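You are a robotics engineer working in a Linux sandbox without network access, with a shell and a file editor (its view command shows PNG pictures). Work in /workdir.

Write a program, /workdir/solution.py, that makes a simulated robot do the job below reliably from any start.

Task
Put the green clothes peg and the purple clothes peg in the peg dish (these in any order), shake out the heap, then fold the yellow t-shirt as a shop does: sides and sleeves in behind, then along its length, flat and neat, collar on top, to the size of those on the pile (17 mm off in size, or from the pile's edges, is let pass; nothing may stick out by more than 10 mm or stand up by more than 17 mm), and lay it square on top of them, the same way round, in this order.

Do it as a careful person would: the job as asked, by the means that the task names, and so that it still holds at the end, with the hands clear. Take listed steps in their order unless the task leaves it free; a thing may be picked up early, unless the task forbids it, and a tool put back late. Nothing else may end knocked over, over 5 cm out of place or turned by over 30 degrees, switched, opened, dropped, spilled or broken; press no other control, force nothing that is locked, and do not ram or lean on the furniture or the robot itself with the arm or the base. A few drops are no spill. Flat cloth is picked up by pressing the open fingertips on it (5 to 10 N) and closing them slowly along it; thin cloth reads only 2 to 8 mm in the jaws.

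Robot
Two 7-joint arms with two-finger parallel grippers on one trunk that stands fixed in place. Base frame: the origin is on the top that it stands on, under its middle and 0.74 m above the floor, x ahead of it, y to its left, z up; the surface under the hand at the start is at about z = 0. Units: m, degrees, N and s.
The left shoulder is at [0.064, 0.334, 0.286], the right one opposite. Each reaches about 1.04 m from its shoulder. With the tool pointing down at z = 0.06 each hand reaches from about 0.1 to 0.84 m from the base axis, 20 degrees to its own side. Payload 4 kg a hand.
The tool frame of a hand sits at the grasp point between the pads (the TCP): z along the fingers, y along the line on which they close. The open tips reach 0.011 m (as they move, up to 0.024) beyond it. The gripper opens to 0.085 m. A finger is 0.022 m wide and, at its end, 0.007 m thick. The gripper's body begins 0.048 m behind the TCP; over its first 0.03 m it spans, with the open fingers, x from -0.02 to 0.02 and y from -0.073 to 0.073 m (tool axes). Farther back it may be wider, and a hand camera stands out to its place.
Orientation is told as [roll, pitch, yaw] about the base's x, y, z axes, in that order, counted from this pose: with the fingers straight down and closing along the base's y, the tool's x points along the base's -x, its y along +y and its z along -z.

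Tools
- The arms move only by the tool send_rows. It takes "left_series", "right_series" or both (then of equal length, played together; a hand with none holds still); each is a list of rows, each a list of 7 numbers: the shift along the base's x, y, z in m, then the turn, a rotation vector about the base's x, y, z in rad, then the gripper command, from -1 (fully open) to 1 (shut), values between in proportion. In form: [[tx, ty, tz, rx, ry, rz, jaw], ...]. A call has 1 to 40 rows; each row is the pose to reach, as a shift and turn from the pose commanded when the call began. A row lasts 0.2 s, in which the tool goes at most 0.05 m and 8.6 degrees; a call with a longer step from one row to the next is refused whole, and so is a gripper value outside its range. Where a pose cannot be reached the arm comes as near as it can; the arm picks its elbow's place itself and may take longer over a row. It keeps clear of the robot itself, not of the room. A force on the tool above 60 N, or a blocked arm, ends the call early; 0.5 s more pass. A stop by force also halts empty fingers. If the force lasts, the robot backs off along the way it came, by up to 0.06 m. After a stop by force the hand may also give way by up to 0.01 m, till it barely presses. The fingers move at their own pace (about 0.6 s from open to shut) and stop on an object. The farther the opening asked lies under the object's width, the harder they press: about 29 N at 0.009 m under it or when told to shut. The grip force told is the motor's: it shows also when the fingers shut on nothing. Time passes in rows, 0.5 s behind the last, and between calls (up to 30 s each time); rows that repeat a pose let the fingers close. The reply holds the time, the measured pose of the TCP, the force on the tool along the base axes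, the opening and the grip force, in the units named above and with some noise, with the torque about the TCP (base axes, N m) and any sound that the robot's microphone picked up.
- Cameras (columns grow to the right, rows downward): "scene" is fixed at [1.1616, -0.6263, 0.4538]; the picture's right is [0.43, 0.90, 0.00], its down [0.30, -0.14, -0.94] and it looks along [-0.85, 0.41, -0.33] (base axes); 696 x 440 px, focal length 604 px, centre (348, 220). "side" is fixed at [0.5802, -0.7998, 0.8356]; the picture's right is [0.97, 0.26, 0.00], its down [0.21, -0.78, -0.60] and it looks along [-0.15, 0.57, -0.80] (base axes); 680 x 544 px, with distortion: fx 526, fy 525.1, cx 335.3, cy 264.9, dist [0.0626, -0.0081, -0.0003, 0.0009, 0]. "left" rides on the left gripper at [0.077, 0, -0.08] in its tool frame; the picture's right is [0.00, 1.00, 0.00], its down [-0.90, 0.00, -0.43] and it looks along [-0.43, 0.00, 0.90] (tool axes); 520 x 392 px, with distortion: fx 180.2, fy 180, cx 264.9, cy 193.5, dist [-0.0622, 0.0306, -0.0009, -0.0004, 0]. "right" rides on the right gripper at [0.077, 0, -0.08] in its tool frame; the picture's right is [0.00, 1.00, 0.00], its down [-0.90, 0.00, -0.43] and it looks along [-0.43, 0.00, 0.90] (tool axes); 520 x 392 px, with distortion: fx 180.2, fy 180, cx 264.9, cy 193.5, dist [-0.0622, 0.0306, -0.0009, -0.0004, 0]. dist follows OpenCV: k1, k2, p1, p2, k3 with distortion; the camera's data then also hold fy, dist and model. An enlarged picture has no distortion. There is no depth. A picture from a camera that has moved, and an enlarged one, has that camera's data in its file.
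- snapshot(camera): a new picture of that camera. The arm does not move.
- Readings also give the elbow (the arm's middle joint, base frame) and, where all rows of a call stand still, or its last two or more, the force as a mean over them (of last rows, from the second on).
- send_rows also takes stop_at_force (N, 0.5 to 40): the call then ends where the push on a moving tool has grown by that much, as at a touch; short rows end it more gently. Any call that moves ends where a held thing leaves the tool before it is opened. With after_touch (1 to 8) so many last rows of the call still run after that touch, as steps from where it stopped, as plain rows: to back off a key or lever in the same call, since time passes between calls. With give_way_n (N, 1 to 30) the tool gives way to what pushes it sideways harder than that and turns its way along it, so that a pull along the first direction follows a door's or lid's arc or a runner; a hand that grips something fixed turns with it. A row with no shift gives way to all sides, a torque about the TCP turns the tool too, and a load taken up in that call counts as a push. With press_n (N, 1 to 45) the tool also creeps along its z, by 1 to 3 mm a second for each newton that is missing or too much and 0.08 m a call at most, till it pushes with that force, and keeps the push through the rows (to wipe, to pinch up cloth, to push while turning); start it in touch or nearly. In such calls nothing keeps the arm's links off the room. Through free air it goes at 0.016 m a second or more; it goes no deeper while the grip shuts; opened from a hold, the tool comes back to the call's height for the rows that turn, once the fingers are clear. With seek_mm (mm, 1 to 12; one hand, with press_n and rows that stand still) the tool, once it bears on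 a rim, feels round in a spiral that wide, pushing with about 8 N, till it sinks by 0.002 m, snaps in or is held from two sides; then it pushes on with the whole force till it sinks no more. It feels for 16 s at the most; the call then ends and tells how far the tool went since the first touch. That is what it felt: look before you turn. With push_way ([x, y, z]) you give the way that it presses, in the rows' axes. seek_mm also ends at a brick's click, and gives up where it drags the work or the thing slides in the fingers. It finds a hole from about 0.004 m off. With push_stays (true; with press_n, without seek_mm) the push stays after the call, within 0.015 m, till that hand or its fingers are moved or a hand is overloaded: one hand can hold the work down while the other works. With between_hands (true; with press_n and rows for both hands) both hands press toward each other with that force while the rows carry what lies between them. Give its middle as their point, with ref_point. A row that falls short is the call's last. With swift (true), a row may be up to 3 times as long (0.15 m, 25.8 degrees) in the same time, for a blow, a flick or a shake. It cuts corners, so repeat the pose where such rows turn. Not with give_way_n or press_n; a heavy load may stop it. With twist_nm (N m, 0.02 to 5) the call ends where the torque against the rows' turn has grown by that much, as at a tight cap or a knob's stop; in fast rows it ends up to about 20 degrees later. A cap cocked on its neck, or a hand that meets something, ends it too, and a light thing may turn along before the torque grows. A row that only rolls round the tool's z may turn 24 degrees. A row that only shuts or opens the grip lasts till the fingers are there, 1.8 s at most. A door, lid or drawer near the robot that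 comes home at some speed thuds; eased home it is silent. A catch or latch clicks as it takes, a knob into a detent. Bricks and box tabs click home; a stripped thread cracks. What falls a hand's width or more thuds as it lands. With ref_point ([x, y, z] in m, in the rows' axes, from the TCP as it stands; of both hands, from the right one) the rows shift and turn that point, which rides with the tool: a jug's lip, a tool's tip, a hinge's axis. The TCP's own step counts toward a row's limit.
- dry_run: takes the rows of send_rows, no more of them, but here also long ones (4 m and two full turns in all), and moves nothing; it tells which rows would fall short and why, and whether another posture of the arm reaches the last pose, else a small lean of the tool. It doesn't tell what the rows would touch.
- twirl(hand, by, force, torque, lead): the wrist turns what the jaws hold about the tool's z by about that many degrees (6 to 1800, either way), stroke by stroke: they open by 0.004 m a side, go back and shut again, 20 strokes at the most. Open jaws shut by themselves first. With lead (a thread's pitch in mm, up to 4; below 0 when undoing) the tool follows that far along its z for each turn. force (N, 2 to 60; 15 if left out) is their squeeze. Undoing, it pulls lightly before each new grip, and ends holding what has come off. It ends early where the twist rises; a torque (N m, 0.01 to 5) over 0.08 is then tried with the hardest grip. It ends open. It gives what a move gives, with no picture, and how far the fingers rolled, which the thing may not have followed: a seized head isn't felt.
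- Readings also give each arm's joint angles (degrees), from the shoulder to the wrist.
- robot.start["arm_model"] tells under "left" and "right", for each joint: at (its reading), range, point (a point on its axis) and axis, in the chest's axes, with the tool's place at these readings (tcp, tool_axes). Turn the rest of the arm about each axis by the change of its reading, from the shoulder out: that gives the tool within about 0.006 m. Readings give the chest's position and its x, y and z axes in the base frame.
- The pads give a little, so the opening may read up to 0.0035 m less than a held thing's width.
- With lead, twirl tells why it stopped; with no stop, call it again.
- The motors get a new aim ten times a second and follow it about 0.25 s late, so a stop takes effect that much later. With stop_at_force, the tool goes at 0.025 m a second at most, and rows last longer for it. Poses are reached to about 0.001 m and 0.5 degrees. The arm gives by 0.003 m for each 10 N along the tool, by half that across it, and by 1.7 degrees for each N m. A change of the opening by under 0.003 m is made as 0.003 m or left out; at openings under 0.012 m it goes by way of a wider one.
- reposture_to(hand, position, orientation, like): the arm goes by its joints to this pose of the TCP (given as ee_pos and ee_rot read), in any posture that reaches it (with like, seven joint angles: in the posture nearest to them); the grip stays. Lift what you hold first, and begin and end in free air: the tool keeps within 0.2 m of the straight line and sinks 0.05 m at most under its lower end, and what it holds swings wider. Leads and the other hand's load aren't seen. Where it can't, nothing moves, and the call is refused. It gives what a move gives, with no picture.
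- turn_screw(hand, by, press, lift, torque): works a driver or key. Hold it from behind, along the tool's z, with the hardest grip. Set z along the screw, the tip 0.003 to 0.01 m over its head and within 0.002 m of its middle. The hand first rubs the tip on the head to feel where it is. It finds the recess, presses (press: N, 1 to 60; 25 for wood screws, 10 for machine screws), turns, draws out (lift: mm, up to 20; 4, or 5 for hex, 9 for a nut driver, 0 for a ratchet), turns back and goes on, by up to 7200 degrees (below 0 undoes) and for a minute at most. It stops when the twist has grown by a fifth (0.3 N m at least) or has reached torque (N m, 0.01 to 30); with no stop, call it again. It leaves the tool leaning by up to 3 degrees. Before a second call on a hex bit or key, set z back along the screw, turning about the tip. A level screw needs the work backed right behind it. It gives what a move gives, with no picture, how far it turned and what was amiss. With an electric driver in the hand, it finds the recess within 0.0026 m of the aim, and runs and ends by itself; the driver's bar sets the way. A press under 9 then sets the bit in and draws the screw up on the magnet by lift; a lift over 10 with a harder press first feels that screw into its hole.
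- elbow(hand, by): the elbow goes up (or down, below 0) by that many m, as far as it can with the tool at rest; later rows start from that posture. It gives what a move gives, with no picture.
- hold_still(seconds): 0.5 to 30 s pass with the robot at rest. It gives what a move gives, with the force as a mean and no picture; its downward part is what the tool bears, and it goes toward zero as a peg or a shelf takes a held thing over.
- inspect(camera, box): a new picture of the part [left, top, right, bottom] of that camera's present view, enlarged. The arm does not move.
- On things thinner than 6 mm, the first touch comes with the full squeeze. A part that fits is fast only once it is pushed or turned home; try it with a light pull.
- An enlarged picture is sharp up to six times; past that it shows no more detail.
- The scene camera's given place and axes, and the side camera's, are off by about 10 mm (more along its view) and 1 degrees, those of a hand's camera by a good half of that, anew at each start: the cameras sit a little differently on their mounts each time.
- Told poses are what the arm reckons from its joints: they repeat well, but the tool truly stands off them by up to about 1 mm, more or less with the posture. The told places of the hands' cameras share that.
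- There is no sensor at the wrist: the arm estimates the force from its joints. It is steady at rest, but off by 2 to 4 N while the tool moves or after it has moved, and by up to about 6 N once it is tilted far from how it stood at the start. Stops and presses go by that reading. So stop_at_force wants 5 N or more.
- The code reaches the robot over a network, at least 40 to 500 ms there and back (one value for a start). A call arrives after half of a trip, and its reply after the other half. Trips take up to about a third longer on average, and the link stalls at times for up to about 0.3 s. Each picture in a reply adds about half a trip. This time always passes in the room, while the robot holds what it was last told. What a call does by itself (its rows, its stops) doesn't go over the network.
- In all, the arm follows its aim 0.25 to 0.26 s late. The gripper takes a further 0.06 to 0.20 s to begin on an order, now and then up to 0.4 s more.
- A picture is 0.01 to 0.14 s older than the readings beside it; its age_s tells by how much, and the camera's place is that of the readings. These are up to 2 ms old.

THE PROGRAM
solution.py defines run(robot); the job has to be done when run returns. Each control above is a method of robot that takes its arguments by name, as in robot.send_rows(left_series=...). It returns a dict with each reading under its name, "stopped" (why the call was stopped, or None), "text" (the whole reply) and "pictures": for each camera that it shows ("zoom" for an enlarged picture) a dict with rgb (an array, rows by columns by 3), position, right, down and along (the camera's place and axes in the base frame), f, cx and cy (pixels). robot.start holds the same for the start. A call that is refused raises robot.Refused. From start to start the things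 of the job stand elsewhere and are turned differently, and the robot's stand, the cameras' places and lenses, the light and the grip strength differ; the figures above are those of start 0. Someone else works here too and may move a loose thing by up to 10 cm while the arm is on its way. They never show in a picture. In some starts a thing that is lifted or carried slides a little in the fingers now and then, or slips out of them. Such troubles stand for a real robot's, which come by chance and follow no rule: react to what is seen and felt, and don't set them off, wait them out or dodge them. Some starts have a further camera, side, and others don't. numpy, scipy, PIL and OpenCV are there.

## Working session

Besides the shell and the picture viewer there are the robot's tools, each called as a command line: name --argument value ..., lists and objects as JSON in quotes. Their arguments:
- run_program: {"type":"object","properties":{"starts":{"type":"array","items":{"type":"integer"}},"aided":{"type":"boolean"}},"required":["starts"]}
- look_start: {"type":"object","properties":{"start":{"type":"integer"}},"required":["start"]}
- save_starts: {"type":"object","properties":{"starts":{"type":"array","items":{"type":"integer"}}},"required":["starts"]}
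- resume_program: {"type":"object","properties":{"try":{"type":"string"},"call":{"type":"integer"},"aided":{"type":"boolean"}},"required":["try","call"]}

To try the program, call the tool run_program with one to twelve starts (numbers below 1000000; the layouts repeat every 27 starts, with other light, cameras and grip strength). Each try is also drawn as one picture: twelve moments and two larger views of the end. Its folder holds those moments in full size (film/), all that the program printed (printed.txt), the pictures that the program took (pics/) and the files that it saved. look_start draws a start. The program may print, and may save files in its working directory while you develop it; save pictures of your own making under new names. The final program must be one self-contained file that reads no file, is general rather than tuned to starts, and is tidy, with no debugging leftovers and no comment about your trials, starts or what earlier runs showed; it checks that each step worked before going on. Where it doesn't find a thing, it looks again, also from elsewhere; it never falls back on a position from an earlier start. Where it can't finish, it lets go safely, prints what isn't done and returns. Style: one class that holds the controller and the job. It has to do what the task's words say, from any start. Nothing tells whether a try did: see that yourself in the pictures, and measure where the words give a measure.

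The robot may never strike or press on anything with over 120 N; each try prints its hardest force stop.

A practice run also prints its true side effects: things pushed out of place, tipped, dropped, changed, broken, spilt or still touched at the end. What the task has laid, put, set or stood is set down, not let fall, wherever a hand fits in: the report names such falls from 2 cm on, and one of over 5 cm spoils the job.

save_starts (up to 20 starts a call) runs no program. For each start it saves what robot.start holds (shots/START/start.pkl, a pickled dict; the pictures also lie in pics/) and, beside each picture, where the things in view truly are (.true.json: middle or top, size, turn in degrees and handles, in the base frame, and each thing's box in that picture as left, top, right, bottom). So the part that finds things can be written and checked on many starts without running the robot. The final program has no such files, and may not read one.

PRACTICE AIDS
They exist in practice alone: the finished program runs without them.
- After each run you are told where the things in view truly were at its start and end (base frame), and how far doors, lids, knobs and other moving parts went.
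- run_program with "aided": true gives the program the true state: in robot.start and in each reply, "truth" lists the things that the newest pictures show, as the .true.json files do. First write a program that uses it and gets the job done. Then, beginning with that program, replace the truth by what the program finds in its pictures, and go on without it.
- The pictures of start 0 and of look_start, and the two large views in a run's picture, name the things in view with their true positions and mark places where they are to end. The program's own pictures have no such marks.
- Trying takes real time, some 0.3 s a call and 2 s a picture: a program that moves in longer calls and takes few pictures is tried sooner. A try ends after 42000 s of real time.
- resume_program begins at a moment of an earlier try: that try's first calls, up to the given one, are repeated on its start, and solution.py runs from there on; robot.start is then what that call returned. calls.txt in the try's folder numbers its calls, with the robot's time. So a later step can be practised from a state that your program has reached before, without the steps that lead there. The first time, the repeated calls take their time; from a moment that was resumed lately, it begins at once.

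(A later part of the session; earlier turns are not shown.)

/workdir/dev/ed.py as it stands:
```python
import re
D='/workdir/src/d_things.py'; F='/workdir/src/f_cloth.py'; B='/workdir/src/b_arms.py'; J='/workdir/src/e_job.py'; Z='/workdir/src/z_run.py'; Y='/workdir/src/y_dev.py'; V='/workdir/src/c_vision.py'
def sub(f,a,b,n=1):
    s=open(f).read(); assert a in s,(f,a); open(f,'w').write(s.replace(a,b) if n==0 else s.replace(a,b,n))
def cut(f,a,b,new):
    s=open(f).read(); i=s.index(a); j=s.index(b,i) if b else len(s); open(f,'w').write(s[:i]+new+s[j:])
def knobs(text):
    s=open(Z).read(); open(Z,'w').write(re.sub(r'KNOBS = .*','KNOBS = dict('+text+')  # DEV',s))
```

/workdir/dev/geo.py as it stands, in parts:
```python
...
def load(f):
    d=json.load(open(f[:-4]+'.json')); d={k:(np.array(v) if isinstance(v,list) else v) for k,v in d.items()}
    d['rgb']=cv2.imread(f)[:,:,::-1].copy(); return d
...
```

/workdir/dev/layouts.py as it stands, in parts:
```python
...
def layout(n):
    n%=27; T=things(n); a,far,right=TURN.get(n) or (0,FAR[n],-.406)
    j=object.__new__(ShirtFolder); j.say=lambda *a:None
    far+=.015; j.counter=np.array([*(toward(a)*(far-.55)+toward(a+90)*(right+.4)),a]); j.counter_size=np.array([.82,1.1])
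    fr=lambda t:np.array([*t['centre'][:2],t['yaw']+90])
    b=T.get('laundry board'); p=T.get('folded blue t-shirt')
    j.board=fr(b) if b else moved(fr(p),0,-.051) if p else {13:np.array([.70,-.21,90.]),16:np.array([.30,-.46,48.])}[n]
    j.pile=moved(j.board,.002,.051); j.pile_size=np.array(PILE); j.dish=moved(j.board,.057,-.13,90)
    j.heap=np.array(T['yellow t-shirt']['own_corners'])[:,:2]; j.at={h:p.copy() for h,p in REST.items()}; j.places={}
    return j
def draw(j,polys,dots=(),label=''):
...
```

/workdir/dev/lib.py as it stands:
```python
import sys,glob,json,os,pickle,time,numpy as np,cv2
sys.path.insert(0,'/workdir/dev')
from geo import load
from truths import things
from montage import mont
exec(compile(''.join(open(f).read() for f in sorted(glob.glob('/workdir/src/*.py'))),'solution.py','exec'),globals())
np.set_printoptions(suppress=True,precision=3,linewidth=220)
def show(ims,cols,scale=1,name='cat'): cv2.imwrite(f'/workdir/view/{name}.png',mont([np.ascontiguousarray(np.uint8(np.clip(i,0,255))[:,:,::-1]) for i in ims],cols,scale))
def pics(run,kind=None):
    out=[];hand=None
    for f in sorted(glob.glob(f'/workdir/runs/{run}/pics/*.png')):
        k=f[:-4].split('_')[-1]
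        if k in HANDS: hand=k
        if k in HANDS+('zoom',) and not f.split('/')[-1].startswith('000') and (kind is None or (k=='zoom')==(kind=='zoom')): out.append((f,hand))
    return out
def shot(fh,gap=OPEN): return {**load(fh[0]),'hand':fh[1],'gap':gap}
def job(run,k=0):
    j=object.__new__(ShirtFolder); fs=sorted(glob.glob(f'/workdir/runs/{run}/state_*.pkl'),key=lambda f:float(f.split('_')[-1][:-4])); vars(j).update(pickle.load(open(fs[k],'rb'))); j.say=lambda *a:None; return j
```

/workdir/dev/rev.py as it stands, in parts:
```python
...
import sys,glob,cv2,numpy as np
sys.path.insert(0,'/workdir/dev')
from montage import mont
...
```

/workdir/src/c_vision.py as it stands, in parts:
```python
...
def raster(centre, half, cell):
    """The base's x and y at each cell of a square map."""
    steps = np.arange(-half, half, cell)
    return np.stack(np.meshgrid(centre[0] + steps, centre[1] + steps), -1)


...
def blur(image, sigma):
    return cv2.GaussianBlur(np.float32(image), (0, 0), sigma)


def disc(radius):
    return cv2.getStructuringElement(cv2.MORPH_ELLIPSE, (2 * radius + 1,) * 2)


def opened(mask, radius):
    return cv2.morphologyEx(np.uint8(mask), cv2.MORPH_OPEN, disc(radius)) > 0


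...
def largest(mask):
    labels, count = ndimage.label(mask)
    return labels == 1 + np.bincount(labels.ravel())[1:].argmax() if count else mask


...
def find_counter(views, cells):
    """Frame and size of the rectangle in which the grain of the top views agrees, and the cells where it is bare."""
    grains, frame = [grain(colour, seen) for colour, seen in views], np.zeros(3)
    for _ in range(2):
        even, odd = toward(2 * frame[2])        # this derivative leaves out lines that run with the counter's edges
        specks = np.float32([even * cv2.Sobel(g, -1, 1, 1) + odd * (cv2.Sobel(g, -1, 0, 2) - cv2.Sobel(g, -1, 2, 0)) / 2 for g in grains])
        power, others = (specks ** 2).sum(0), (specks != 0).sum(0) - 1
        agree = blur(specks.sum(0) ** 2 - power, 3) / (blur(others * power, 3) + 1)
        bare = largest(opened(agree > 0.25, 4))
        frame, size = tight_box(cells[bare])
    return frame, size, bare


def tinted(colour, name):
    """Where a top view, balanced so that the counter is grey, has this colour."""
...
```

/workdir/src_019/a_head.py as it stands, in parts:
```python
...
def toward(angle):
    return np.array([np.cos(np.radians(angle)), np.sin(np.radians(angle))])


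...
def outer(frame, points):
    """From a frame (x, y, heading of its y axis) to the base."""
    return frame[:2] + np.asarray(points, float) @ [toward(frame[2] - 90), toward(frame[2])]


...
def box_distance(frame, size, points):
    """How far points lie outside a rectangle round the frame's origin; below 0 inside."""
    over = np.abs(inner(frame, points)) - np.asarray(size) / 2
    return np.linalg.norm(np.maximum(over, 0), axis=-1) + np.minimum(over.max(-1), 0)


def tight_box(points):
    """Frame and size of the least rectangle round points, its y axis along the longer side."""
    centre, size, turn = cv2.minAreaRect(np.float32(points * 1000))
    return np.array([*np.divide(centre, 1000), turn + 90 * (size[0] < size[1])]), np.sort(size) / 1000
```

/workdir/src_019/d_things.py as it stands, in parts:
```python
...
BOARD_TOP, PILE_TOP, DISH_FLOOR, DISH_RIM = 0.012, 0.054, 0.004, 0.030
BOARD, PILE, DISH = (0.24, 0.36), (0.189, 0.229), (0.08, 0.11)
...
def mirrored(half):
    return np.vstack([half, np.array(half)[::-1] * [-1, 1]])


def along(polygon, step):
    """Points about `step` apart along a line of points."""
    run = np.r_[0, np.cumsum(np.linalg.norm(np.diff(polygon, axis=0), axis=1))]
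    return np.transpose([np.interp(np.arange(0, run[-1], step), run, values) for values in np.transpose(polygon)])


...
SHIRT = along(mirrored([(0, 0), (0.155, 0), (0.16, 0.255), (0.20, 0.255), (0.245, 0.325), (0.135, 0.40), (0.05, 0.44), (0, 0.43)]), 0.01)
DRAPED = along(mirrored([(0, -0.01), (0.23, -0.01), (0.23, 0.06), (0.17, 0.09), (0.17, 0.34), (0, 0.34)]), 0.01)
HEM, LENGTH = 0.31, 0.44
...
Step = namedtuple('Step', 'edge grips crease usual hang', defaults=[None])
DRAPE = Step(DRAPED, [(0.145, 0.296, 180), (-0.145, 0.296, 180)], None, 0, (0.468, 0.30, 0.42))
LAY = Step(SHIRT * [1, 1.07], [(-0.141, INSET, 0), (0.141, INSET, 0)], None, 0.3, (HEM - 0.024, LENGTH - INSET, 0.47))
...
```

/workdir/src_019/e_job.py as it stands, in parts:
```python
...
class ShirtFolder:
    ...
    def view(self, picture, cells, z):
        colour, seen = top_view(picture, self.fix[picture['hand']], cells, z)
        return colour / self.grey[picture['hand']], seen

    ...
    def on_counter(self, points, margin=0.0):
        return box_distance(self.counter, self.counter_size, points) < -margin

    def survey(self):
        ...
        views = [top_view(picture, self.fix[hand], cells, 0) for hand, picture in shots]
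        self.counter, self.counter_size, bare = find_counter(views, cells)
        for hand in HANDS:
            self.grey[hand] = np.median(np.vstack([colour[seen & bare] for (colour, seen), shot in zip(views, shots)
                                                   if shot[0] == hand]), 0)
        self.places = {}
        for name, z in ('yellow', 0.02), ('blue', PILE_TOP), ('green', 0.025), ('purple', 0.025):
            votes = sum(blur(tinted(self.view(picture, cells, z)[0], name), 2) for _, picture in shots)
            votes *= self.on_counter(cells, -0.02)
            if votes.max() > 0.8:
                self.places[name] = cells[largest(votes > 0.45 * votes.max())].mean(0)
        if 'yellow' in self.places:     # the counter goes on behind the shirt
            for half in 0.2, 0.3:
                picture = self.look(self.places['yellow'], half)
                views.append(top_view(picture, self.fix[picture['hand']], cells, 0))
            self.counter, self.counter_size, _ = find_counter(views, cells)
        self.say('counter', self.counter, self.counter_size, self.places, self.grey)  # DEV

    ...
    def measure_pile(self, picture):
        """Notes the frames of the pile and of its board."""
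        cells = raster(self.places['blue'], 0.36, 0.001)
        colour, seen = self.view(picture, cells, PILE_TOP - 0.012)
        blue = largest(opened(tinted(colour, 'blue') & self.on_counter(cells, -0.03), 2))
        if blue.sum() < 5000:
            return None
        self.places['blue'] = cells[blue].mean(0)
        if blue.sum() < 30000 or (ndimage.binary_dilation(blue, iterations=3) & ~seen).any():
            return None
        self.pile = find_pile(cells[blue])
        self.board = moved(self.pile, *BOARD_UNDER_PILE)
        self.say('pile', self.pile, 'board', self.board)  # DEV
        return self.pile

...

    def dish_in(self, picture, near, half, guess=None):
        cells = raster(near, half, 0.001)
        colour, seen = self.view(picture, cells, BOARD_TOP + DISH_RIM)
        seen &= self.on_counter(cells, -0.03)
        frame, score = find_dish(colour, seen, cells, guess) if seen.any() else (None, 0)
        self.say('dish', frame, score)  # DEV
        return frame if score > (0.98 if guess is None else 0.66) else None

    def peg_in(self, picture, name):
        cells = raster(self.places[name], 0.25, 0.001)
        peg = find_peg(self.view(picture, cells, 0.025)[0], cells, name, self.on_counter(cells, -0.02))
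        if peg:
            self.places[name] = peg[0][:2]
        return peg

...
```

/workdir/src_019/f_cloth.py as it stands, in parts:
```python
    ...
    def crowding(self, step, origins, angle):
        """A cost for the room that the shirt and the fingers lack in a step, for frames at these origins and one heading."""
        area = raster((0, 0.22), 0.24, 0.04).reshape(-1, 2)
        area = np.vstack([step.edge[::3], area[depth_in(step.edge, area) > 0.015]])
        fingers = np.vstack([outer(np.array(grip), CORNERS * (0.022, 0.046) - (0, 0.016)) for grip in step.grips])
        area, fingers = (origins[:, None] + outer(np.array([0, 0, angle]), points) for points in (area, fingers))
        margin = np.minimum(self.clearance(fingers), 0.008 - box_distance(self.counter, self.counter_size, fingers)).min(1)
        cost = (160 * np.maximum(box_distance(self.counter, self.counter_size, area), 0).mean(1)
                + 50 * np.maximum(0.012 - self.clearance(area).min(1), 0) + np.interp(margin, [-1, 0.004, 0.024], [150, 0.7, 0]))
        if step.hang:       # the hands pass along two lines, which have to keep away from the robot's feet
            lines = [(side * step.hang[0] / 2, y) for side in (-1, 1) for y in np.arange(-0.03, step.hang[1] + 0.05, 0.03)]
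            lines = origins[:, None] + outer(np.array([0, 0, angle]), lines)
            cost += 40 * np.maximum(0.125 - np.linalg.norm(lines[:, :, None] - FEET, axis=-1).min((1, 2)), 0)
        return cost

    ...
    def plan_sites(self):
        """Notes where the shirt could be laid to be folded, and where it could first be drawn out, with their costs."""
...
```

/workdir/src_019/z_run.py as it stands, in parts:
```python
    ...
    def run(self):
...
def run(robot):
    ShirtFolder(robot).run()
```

View /workdir/view/cat.png

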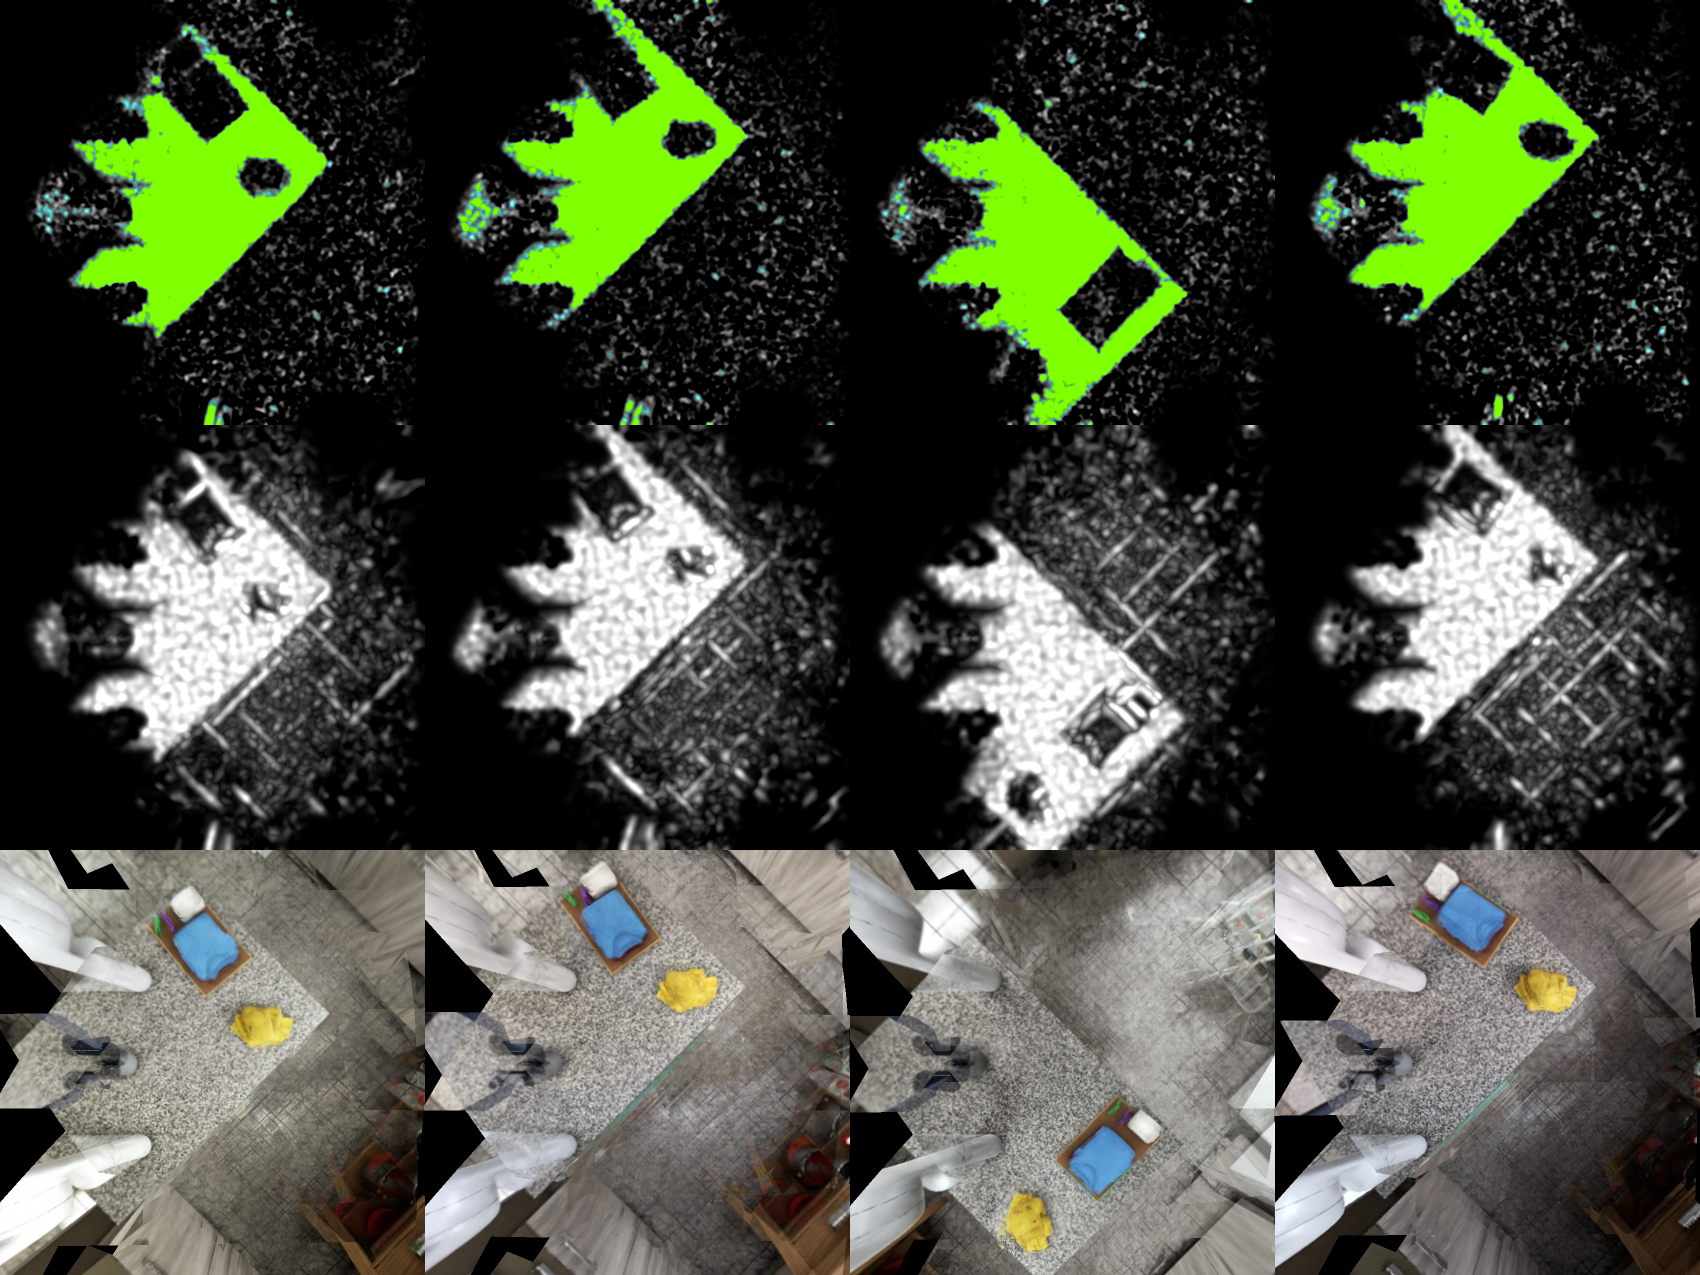

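```bash
cd /workdir/dev; cat > /tmp/e.py <<'E'
import sys; sys.path.insert(0,'/workdir/dev')
from ed import *
sub(V,'''        bare = largest(opened(agree > 0.25, 4))
        frame, size = tight_box(cells[bare])
    return frame, size, bare
''','''        bare = opened(agree > 0.25, 4)
        bare &= largest(cv2.dilate(np.uint8(bare), disc(10)) > 0)
        frame, size = tight_box(cells[bare])
    return frame, size - 0.012, bare
''')
E
python3 /tmp/e.py; OMP_NUM_THREADS=1 python3 counters3.py 2>&1 | grep -v -i warn | cut -c1-105; cat > votes.py <<'E'
from counters import *
C=pickle.load(open('counters.pkl','rb'))
def work(run):
    j=job(run); cells=raster((0.35,0),0.85,0.002); sh=[shot(p) for p in pics(run)[:12]]; j.counter,j.counter_size=C[run]
    d=box_distance(j.counter,j.counter_size,cells); out=run.ljust(13)
    for name,z in ('yellow', 0.02), ('blue', PILE_TOP), ('green', 0.025), ('purple', 0.025):
        v=sum(blur(tinted(j.view(p,cells,z)[0],name),2) for p in sh)
        out+=' %s %4.1f/%3.1f/%3.1f'%(name[0],v[d<0].max(),v[(d>.04)&(d<.15)].max(),v[d>.15].max())
    return out
if __name__=='__main__': print('\n'.join(Pool(2).map(work,list(C))))
E
OMP_NUM_THREADS=1 python3 votes.py
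```

```text
 0 013_start54   head  -0.6  -0.5  first [0.822 0.543 0.262 0.34 ] all [0.822 0.543 0.262 0.34 ] old [0.8
 0 014_start135  head  -0.2  -0.2  first [0.826 0.544 0.259 0.349] all [0.826 0.544 0.259 0.349] old [0.8
 0 016_start27   head   0.0   0.0  first [0.826 0.543 0.266 0.369] all [0.827 0.543 0.266 0.369] old [0.8
 1 015_start163  head   0.3   0.2  first [0.675 0.396 0.416 0.2  ] all [0.675 0.392 0.416 0.201] old [0.6
 1 016_start190  head   0.2   0.2  first [0.675 0.394 0.417 0.203] all [0.675 0.395 0.417 0.203] old [0.6
 1 017_start55   head   0.0   0.0  first [0.676 0.392 0.416 0.178] all [0.676 0.392 0.416 0.178] old [0.6
 2 017_start29   head  -0.1  -0.2  first [0.924 0.445 0.362 0.283] all [0.924 0.443 0.362 0.284] old [0.9
 2 019_start56   head  -0.4  -0.2  first [0.927 0.441 0.359 0.273] all [0.926 0.442 0.36  0.273] old [0.9
 3 019_start30   head   0.0   0.0  first [0.778 0.394 0.414 0.214] all [0.776 0.394 0.414 0.214] old [0.7
 4 013_start166  head   0.8  -0.2  first [0.824 0.431 0.373 0.327] all [0.83  0.443 0.364 0.326] old [0.8
 4 015_start85   head   0.2   0.4  first [0.827 0.439 0.365 0.328] all [0.826 0.437 0.367 0.328] old [0.8
 4 016_start31   head   0.6   0.6  first [0.83  0.437 0.367 0.326] all [0.829 0.435 0.367 0.326] old [0.8
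 5 012_start113  head   0.3   0.7  first [0.825 0.283 0.514 0.339] all [0.825 0.288 0.515 0.338] old [0.8
 5 015_start140  head   0.0   0.3  first [0.821 0.267 0.514 0.319] all [0.821 0.283 0.514 0.319] old [0.8
 7 013_start34   head   0.0   0.0  first [0.576 0.394 0.416 0.172] all [0.576 0.394 0.416 0.172] old [0.5
 7 015_start196  head  -0.5  -0.3  first [0.577 0.395 0.415 0.168] all [0.576 0.392 0.415 0.169] old [0.6
 7 016_start223  head   0.4   0.4  first [0.579 0.396 0.418 0.174] all [0.579 0.396 0.418 0.174] old [0.5
 8 017_start35   head   0.5   0.1  first [0.924 0.435 0.366 0.257] all [0.924 0.438 0.364 0.256] old [0.9
 9 015_start63   head   0.0   0.0  first [0.674 0.394 0.414 0.196] all [0.674 0.394 0.412 0.196] old [0.6
 9 016_start144  head   0.2   0.0  first [0.675 0.391 0.412 0.181] all [0.676 0.392 0.412 0.18 ] old [0.7
11 012_start65   head   0.0   0.0  first [0.676 0.394 0.418 0.202] all [0.676 0.394 0.418 0.202] old [0.6
12 015_start120  head   0.0   0.0  first [0.776 0.394 0.41  0.178] all [0.774 0.394 0.41  0.178] old [0.7
12 017_start147  head   0.4   0.2  first [0.777 0.393 0.415 0.164] all [0.776 0.392 0.415 0.165] old [0.7
13 012_start94   head   0.2   0.0  first [0.871 0.392 0.415 0.175] all [0.872 0.392 0.414 0.176] old [0.8
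13 014_start121  head   0.5   0.5  first [0.877 0.392 0.416 0.176] all [0.877 0.392 0.416 0.176] old [0.9
15 013_start123  head  -0.8   0.0  first [0.877 0.491 0.306 0.323] all [0.872 0.495 0.309 0.324] old [0.8
15 014_start42   head  -0.2  -0.1  first [0.872 0.492 0.309 0.321] all [0.872 0.492 0.309 0.321] old [0.8
15 019_start69   head  -1.0  -0.4  first [0.873 0.496 0.3   0.316] all [0.874 0.494 0.306 0.316] old [0.8
16 012_start16   head   0.5   0.5  first [0.725 0.447 0.324 0.326] all [0.724 0.447 0.324 0.326] old [0.7
16 014_start70   head  -0.2  -0.2  first [0.728 0.446 0.356 0.309] all [0.728 0.445 0.356 0.309] old [0.7
17 013_start98   head   0.0   0.2  first [0.774 0.39  0.416 0.172] all [0.773 0.39  0.417 0.173] old [0.8
17 014_start179  head  -0.4  -0.4  first [0.778 0.394 0.414 0.192] all [0.775 0.394 0.414 0.192] old [0.7
19 019_start46   head  -0.6  -0.6  first [0.776 0.348 0.464 0.322] all [0.774 0.347 0.464 0.322] old [0.7
20 017_start47   head  -0.3  -0.3  first [0.776 0.346 0.458 0.303] all [0.777 0.346 0.458 0.303] old [0.7
20 019_start74   head  -0.4  -0.5  first [0.771 0.349 0.465 0.3  ] all [0.772 0.345 0.467 0.301] old [0.7
21 016_start48   head   0.0   0.0  first [0.576 0.394 0.414 0.17 ] all [0.576 0.394 0.414 0.17 ] old [0.5
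22 012_start49   head  -0.2   0.0  first [0.776 0.394 0.416 0.191] all [0.776 0.394 0.416 0.192] old [0.8
22 013_start157  head   0.3   0.0  first [0.773 0.39  0.414 0.193] all [0.772 0.392 0.414 0.192] old [0.7
22 014_start103  head   0.0   0.0  first [0.774 0.39  0.412 0.194] all [0.774 0.39  0.412 0.194] old [0.7
25 012_start160  head   0.2   0.2  first [0.675 0.392 0.415 0.179] all [0.675 0.393 0.415 0.179] old [0.6
26 017_start53   head  -0.3  -0.3  first [0.58  0.395 0.414 0.171] all [0.58  0.395 0.414 0.171] old [0.5
26 019_start80   head   0.0   0.0  first [0.576 0.392 0.414 0.158] all [0.574 0.392 0.414 0.176] old [0.5
013_start54   y  8.0/1.0/0.0 b  8.0/0.0/0.0 g  4.3/0.0/0.3 p  2.9/0.0/0.0
014_start135  y  8.0/1.0/0.8 b  8.0/0.0/0.0 g  3.9/0.0/0.8 p  3.9/0.0/0.0
016_start27   y  8.0/1.0/0.1 b  8.0/0.0/0.0 g  3.9/0.0/1.0 p  3.9/0.0/0.0
015_start163  y  9.0/0.1/1.0 b  8.8/0.0/0.0 g  6.7/0.0/0.0 p  6.7/0.0/0.0
016_start190  y  9.0/0.0/1.0 b  8.0/0.0/0.0 g  6.7/0.0/0.0 p  6.8/0.0/0.0
017_start55   y  9.0/0.0/1.0 b  8.0/0.0/0.0 g  5.7/0.0/0.0 p  6.7/0.0/0.0
017_start29   y  8.7/1.0/0.9 b  6.2/0.1/0.0 g  3.0/0.0/0.0 p  2.9/0.0/0.0
019_start56   y  8.0/1.0/0.1 b  5.9/0.7/0.0 g  2.9/0.0/1.0 p  3.0/0.0/0.0
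019_start30   y  9.0/0.3/1.0 b  9.0/0.0/0.0 g  7.9/0.0/0.0 p  7.9/0.0/0.0
013_start166  y  4.0/0.0/2.0 b  8.0/1.0/0.0 g  8.7/0.0/0.0 p  8.8/0.0/0.0
015_start85   y  4.0/0.0/2.0 b  8.0/1.7/0.0 g  8.5/0.0/0.0 p  8.6/0.0/0.0
016_start31   y  4.0/0.0/2.0 b  8.0/1.8/0.0 g  8.8/0.0/0.0 p  8.9/0.0/0.0
012_start113  y  5.0/0.7/1.0 b  8.0/0.0/0.0 g  7.8/0.0/0.0 p  7.4/0.0/0.0
015_start140  y  5.0/1.0/1.0 b  8.0/0.0/0.0 g  7.7/0.0/0.0 p  7.8/0.0/0.0
013_start34   y  7.0/0.0/1.0 b  7.9/0.0/0.0 g  5.9/0.0/0.5 p  5.8/0.0/0.0
015_start196  y  7.0/0.0/1.0 b  7.9/0.0/0.0 g  5.9/0.0/0.4 p  5.7/0.0/0.0
016_start223  y  7.0/0.0/1.0 b  8.0/0.0/0.0 g  6.0/0.0/0.0 p  5.7/0.0/0.0
017_start35   y  4.0/0.0/3.0 b  8.0/1.8/0.0 g  7.8/0.0/0.0 p  7.9/0.0/0.0
015_start63   y  8.8/0.1/1.0 b  8.0/0.0/0.0 g  5.8/0.0/0.0 p  6.8/0.0/0.0
016_start144  y  8.6/0.1/1.0 b  8.6/0.0/0.0 g  6.4/0.0/0.0 p  6.8/0.0/0.0
012_start65   y  8.0/0.0/1.0 b  8.9/0.0/0.0 g  6.6/0.0/0.0 p  6.7/0.0/0.0
015_start120  y  9.0/0.0/1.0 b  8.4/0.0/0.0 g  6.7/0.0/0.0 p  7.7/0.0/0.0
017_start147  y  9.0/0.0/1.0 b  8.1/0.0/0.0 g  6.9/0.0/0.0 p  7.8/0.0/0.0
012_start94   y  9.0/0.0/1.0 b  8.0/0.0/0.0 g  7.8/0.0/0.0 p  6.5/0.0/0.0
014_start121  y  9.0/0.0/1.0 b  8.0/0.0/0.0 g  7.9/0.0/0.0 p  6.7/0.0/0.0
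013_start123  y  8.0/1.0/0.1 b  7.0/0.0/0.0 g  2.9/0.0/0.0 p  3.0/0.0/0.0
014_start42   y  8.0/1.0/0.2 b  7.0/0.0/0.0 g  3.0/0.0/0.8 p  3.0/0.0/0.0
019_start69   y  8.0/1.0/0.2 b  7.0/0.0/0.0 g  3.0/0.0/1.0 p  3.0/0.0/0.0
012_start16   y  9.0/0.0/1.0 b  7.0/0.2/0.0 g  3.0/0.0/1.0 p  3.3/0.0/0.0
014_start70   y  9.0/0.0/1.0 b  7.0/0.1/0.0 g  3.0/0.0/0.8 p  3.9/0.0/0.0
013_start98   y  9.0/0.0/1.0 b  8.0/0.0/0.0 g  7.7/0.0/0.0 p  7.7/0.0/0.0
014_start179  y  9.0/0.0/1.0 b  8.9/0.0/0.0 g  7.8/0.0/0.0 p  7.8/0.0/0.0
019_start46   y  8.9/0.0/1.0 b  5.0/1.8/0.0 g  2.9/0.9/0.8 p  2.5/0.0/0.0
017_start47   y  8.5/0.0/1.0 b  5.0/1.5/0.0 g  1.9/0.8/0.8 p  2.0/0.0/0.0
019_start74   y  9.0/0.0/1.0 b  5.0/1.3/0.0 g  2.1/0.9/1.0 p  2.0/0.0/0.0
016_start48   y  6.6/0.0/1.0 b  7.4/0.0/0.0 g  5.9/0.0/0.0 p  5.8/0.0/0.0
012_start49   y  9.0/0.2/1.0 b  8.7/0.0/0.0 g  7.8/0.0/0.0 p  7.8/0.0/0.0
013_start157  y  9.0/0.0/1.0 b  8.9/0.0/0.0 g  7.7/0.0/0.0 p  7.7/0.0/0.0
014_start103  y  9.0/0.0/1.0 b  8.0/0.0/0.0 g  7.9/0.0/0.0 p  7.8/0.0/0.0
012_start160  y  8.2/0.0/1.0 b  8.0/0.0/0.0 g  5.7/0.0/0.0 p  6.7/0.0/0.0
017_start53   y  7.0/0.0/1.0 b  7.6/0.0/0.0 g  4.9/0.0/0.5 p  5.7/0.0/0.0
019_start80   y  6.0/0.0/1.0 b  7.0/0.0/0.0 g  4.9/0.0/0.0 p  5.7/0.0/0.0
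```

```bash
cd /workdir/dev; cat > /tmp/e.py <<'E'
import sys; sys.path.insert(0,'/workdir/dev')
from ed import *
sub(J,'''            votes *= self.on_counter(cells, -0.02)
            if votes.max() > 0.8:
                self.places[name] = cells[largest(votes > 0.45 * votes.max())].mean(0)
''','''            votes *= self.on_counter(cells, -0.1)
            if votes.max() > 0.8:
                patches = ndimage.label(votes > 0.45 * votes.max())[0]
                self.places[name] = cells[patches == patches.flat[votes.argmax()]].mean(0)
''')
sub(J,"tinted(colour, 'blue') & self.on_counter(cells, -0.03)","tinted(colour, 'blue') & self.on_counter(cells, -0.08)")
sub(J,"seen &= self.on_counter(cells, -0.03)","seen &= self.in_bounds(cells)")
sub(J,"cells, name, self.on_counter(cells, -0.02))","cells, name, self.in_bounds(cells))")
sub(J,'''    def dish_in(self''','''    def in_bounds(self, cells):
        """Where a peg or the dish can be: on the counter, or on the board, which may hide the counter's end."""
        return self.on_counter(cells, -0.03) | (box_distance(self.board, BOARD, cells) < 0.04)

    def dish_in(self''')
sub(D,"DRAPED = along(mirrored([(0, -0.01), (0.23, -0.01), (0.23, 0.06), (0.17, 0.09), (0.17, 0.34), (0, 0.34)]), 0.01)",
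      "DRAPED = along(mirrored([(0, -0.035), (0.235, -0.035), (0.235, 0.02), (0.17, 0.07), (0.17, 0.31), (0, 0.31)]), 0.01)")
sub(D,"[(0.145, 0.296, 180), (-0.145, 0.296, 180)]","[(0.145, 0.27, 180), (-0.145, 0.27, 180)]")
sub(F,'''        if step.hang:       # the hands pass''','''        if step is DRAPE:   # the doubled chest weighs enough to pull the shirt off the counter
            chest = origins[:, None] + outer(np.array([0, 0, angle]), [(x, -0.04) for x in (-0.16, -0.05, 0.05, 0.16)])
            cost += 200 * np.maximum(box_distance(self.counter, self.counter_size, chest), 0).mean(1)
        if step.hang:       # the hands pass''')
L='/workdir/dev/layouts.py'
sub(L,"    fr=lambda t","""    M=[v for r,v in pickle.load(open('/workdir/dev/counters.pkl','rb')).items() if int(r.split('start')[1])%27==n]
    if M: j.counter,j.counter_size=M[-1]
    else:
        far=round((far-.015-.026)/.05)*.05+.026; rear=-.3 if a else -.18; right=right if a else -.414
        j.counter=np.array([*(toward(a)*(far+rear)/2+toward(a+90)*(right+.404)),a]); j.counter_size=np.array([.808,far-rear])
    fr=lambda t""")
E
python3 /tmp/e.py; cat > sites2.py <<'E'
"""best lay sites and drapes of layouts"""
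from layouts import *
def work(n):
    j=layout(n); j.plan_sites(); dr=sorted(j.drapes,key=lambda d:d[0])
    print(n,'S',[(round(c,1),s.round(2).tolist()) for c,s in j.sites[:2]],'D',[(round(c,1),s.round(2).tolist()) for c,s in dr[:3]],flush=True)
    return draw(j,[(outer(s,DRAPED),c) for (_,s),c in zip(dr[:2][::-1],[(150,60,60),(255,0,0)])]+[(outer(j.sites[0][1],SHIRT),(255,255,0))],[(j.heap[2:],(0,255,0))],'%d S%.1f D%.1f'%(n,j.sites[0][0],dr[0][0]))
if __name__=='__main__':
    from multiprocessing import Pool
    ns=[int(a) for a in sys.argv[1:]] or range(27)
    show(Pool(2).map(work,ns,1),min(6,len(ns)),1.05)
E
time OMP_NUM_THREADS=1 python3 sites2.py | sed 's/np.float64//g'
```

```text
Still running in the background as job /tmp/bash_jobs.1000/f3bd3372e043 (pid 10362).
```

View /workdir/view/cat.png

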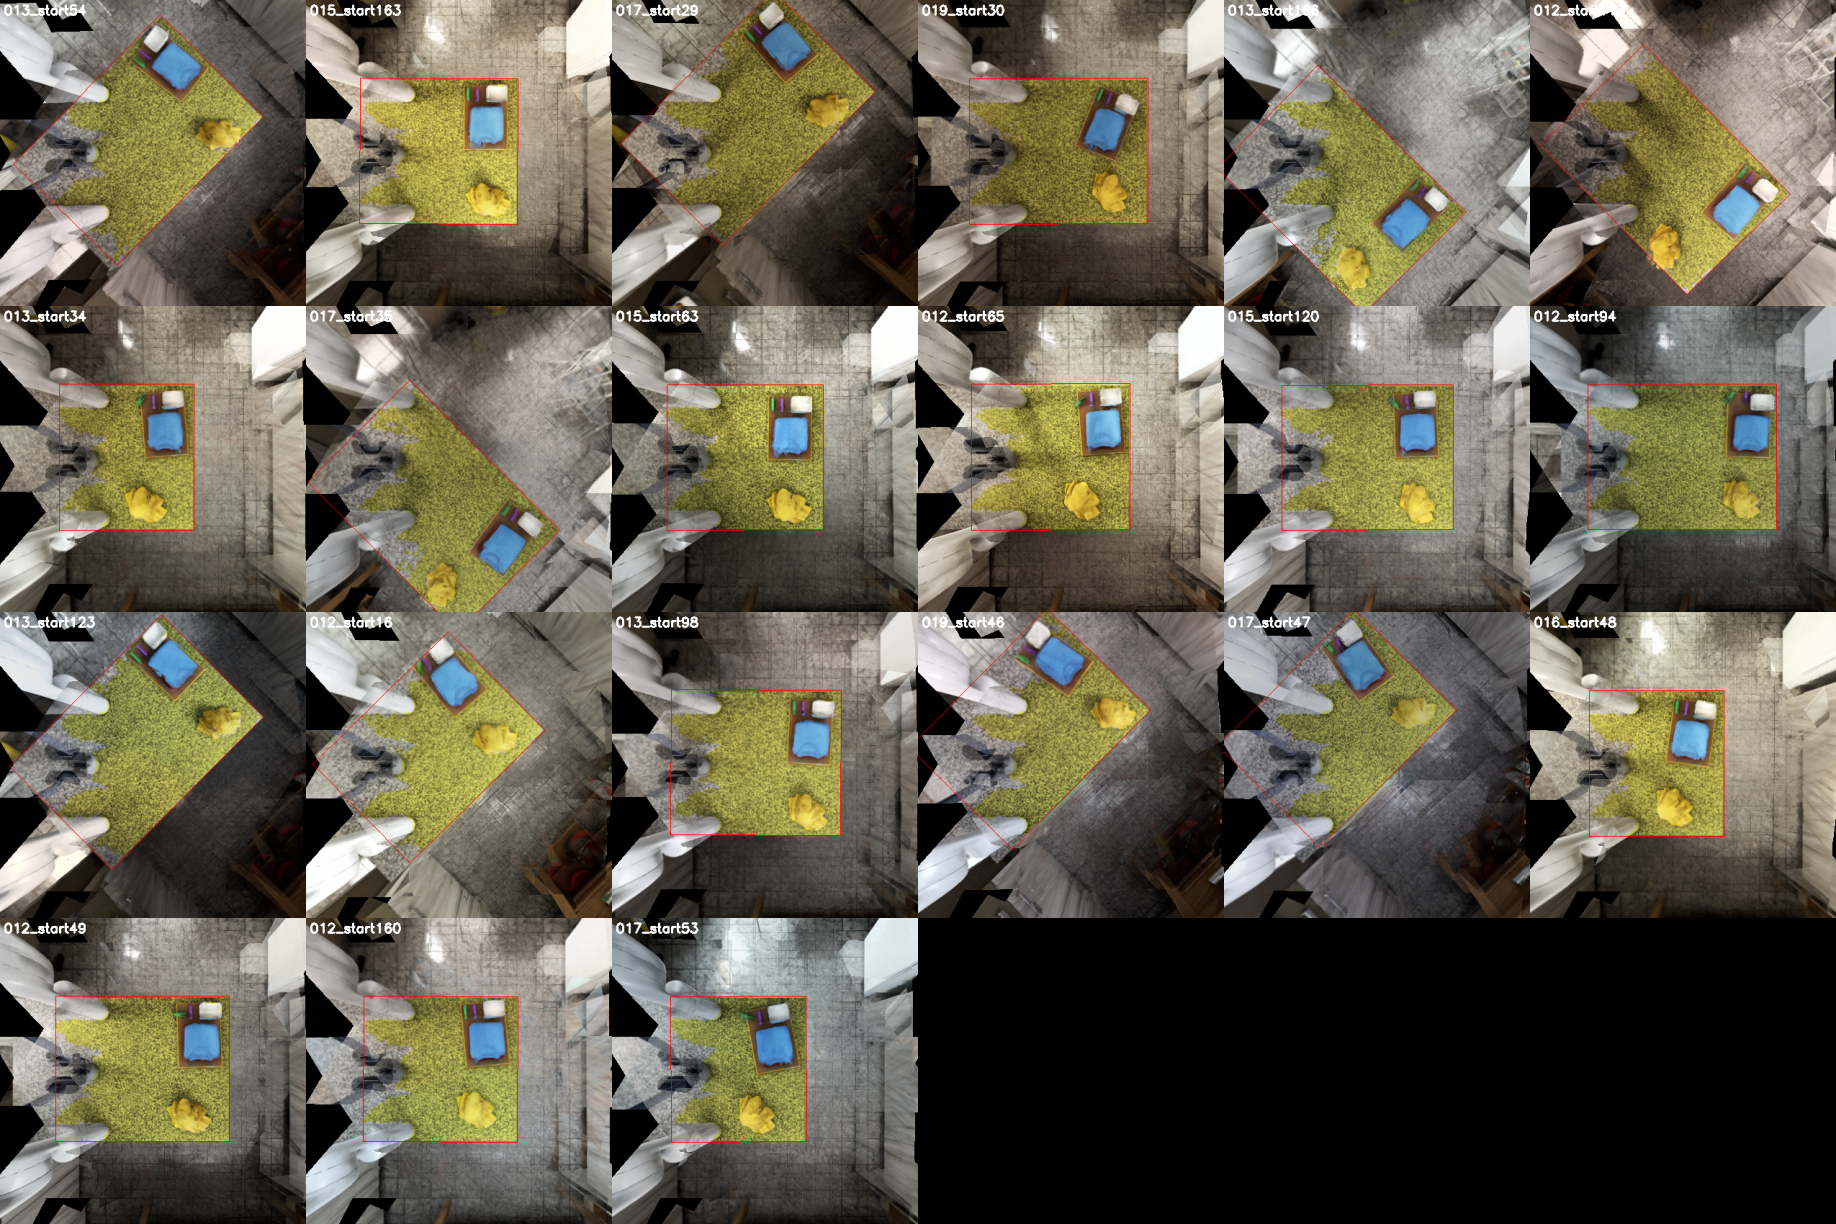

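```bash
cat /tmp/bash_jobs.1000/f3bd3372e043/stdout /tmp/bash_jobs.1000/f3bd3372e043/stderr
```

```text
0 S [((-0.2), [0.54, 0.16, -135.0]), ((0.0), [0.5, 0.19, -120.0])] D [((0.0), [0.52, 0.1, -135.0]), ((0.0), [0.47, 0.09, -120.0]), ((0.1), [0.59, 0.03, -150.0])]
1 S [((2.6), [0.49, 0.24, -150.0]), ((2.7), [0.48, 0.23, -150.0])] D [((0.6), [0.42, 0.32, -90.0]), ((1.0), [0.58, 0.23, -165.0]), ((1.2), [0.45, 0.04, 90.0])]
3 S [((2.0), [0.49, 0.23, -150.0]), ((2.7), [0.2, 0.02, 45.0])] D [((1.2), [0.61, 0.23, -165.0]), ((1.3), [0.17, 0.2, 0.0]), ((1.3), [0.41, 0.03, 120.0])]
2 S [((0.8), [0.53, 0.04, -135.0]), ((1.0), [0.56, -0.19, 150.0])] D [((0.0), [0.52, 0.03, -135.0]), ((0.1), [0.45, 0.05, -120.0]), ((0.1), [0.53, -0.03, -150.0])]
4 S [((2.3), [0.18, 0.25, -60.0]), ((3.5), [0.43, 0.2, -120.0])] D [((1.0), [0.14, 0.12, -15.0]), ((1.2), [0.43, 0.2, -135.0]), ((1.6), [0.13, 0.06, -30.0])]
5 S [((0.2), [0.54, 0.16, -135.0]), ((0.3), [0.47, 0.2, -120.0])] D [((0.0), [0.51, 0.13, -135.0]), ((0.0), [0.47, 0.09, -120.0]), ((0.1), [0.41, 0.11, -105.0])]
7 S [((5.0), [0.45, 0.23, -150.0]), ((5.5), [0.55, 0.16, 165.0])] D [((1.3), [0.24, 0.2, 0.0]), ((1.5), [0.41, 0.34, -90.0]), ((2.8), [0.42, 0.33, -105.0])]
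6 S [((3.2), [0.64, 0.18, 165.0]), ((3.3), [0.64, 0.24, -180.0])] D [((0.3), [0.63, 0.18, -180.0]), ((0.7), [0.17, 0.2, 0.0]), ((1.0), [0.45, 0.04, 90.0])]
9 S [((2.8), [0.63, 0.23, -180.0]), ((4.0), [0.57, 0.2, 165.0])] D [((1.3), [0.42, 0.34, -90.0]), ((1.4), [0.44, 0.06, 90.0]), ((1.8), [0.63, 0.2, -180.0])]
8 S [((2.4), [0.19, 0.29, -45.0]), ((2.5), [0.16, 0.02, 45.0])] D [((0.0), [0.29, 0.22, -45.0]), ((0.1), [0.28, 0.24, -60.0]), ((0.1), [0.18, 0.31, -30.0])]
11 S [((1.7), [0.51, 0.24, -150.0]), ((2.6), [0.64, 0.18, -180.0])] D [((0.6), [0.42, 0.32, -90.0]), ((0.8), [0.56, 0.22, -165.0]), ((1.1), [0.41, 0.31, -75.0])]
10 S [((1.5), [0.53, 0.24, -150.0]), ((2.6), [0.31, 0.17, -105.0])] D [((0.6), [0.42, 0.33, -90.0]), ((0.7), [0.45, 0.21, -135.0]), ((1.1), [0.42, 0.28, -120.0])]
13 S [((0.4), [0.52, 0.21, -120.0]), ((0.5), [0.54, 0.19, -135.0])] D [((0.0), [0.5, 0.19, -120.0]), ((0.0), [0.41, 0.11, -105.0]), ((0.1), [0.45, 0.18, -135.0])]
12 S [((1.5), [0.53, 0.24, -150.0]), ((2.6), [0.69, 0.18, 165.0])] D [((0.6), [0.42, 0.32, -90.0]), ((0.7), [0.73, 0.2, -180.0]), ((0.8), [0.63, 0.23, -165.0])]
15 S [((0.2), [0.55, 0.08, -135.0]), ((0.5), [0.48, 0.14, -120.0])] D [((0.0), [0.52, 0.1, -135.0]), ((0.0), [0.47, 0.09, -120.0]), ((0.1), [0.55, 0.02, -150.0])]
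14 S [((1.0), [0.2, 0.25, -60.0]), ((1.5), [0.48, -0.03, 135.0])] D [((0.2), [0.15, 0.06, -30.0]), ((0.4), [0.17, 0.11, -15.0]), ((0.9), [0.43, 0.2, -135.0])]
16 S [((0.9), [0.58, -0.18, 150.0]), ((1.7), [0.55, -0.12, 165.0])] D [((0.9), [0.52, 0.03, -135.0]), ((0.9), [0.33, -0.2, 75.0]), ((1.3), [0.36, -0.19, 90.0])]
17 S [((1.6), [0.53, 0.23, -150.0]), ((1.8), [0.26, -0.04, 60.0])] D [((0.3), [0.45, 0.21, -135.0]), ((0.5), [0.45, 0.06, 90.0]), ((0.5), [0.42, 0.33, -90.0])]
18 S [((1.5), [0.54, 0.24, -150.0]), ((2.6), [0.61, 0.21, -165.0])] D [((0.6), [0.42, 0.32, -90.0]), ((0.8), [0.46, 0.22, -135.0]), ((0.8), [0.73, 0.2, -180.0])]
19 S [((2.5), [0.16, -0.28, 45.0]), ((2.7), [0.49, -0.23, 150.0])] D [((0.1), [0.28, -0.23, 45.0]), ((0.1), [0.27, -0.27, 60.0]), ((0.4), [0.19, -0.18, 0.0])]
20 S [((2.7), [0.49, -0.23, 150.0]), ((3.1), [0.44, 0.04, -135.0])] D [((0.4), [0.51, -0.09, -135.0]), ((0.5), [0.4, -0.03, -120.0]), ((1.0), [0.62, -0.41, 135.0])]
21 S [((5.6), [0.55, 0.2, 165.0]), ((6.2), [0.11, 0.05, 30.0])] D [((1.3), [0.23, 0.22, 0.0]), ((2.3), [0.53, 0.19, -180.0]), ((2.8), [0.41, 0.34, -90.0])]
23 S [((3.0), [0.63, 0.23, -180.0]), ((3.9), [0.25, 0.18, 15.0])] D [((1.3), [0.63, 0.21, -180.0]), ((1.3), [0.26, 0.21, 0.0]), ((1.3), [0.42, 0.33, -90.0])]
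22 S [((0.5), [0.56, 0.23, -150.0]), ((1.4), [0.27, -0.05, 60.0])] D [((0.1), [0.43, 0.2, -135.0]), ((0.4), [0.45, 0.27, -120.0]), ((0.5), [0.66, 0.22, -165.0])]
24 S [((0.2), [0.54, 0.16, -135.0]), ((0.4), [0.47, 0.2, -120.0])] D [((0.0), [0.51, 0.13, -135.0]), ((0.0), [0.47, 0.09, -120.0]), ((0.1), [0.41, 0.11, -105.0])]
25 S [((2.4), [0.49, 0.23, -150.0]), ((2.4), [0.49, 0.24, -150.0])] D [((0.6), [0.42, 0.32, -90.0]), ((0.7), [0.27, 0.16, 15.0]), ((0.8), [0.56, 0.22, -165.0])]
26 S [((5.7), [0.55, 0.16, 165.0]), ((6.5), [0.44, 0.25, -150.0])] D [((1.6), [0.21, 0.2, 0.0]), ((2.6), [0.41, 0.34, -90.0]), ((3.0), [0.53, 0.2, -180.0])]

real	16m41.167s
user	26m39.212s
sys	3m46.790s
```

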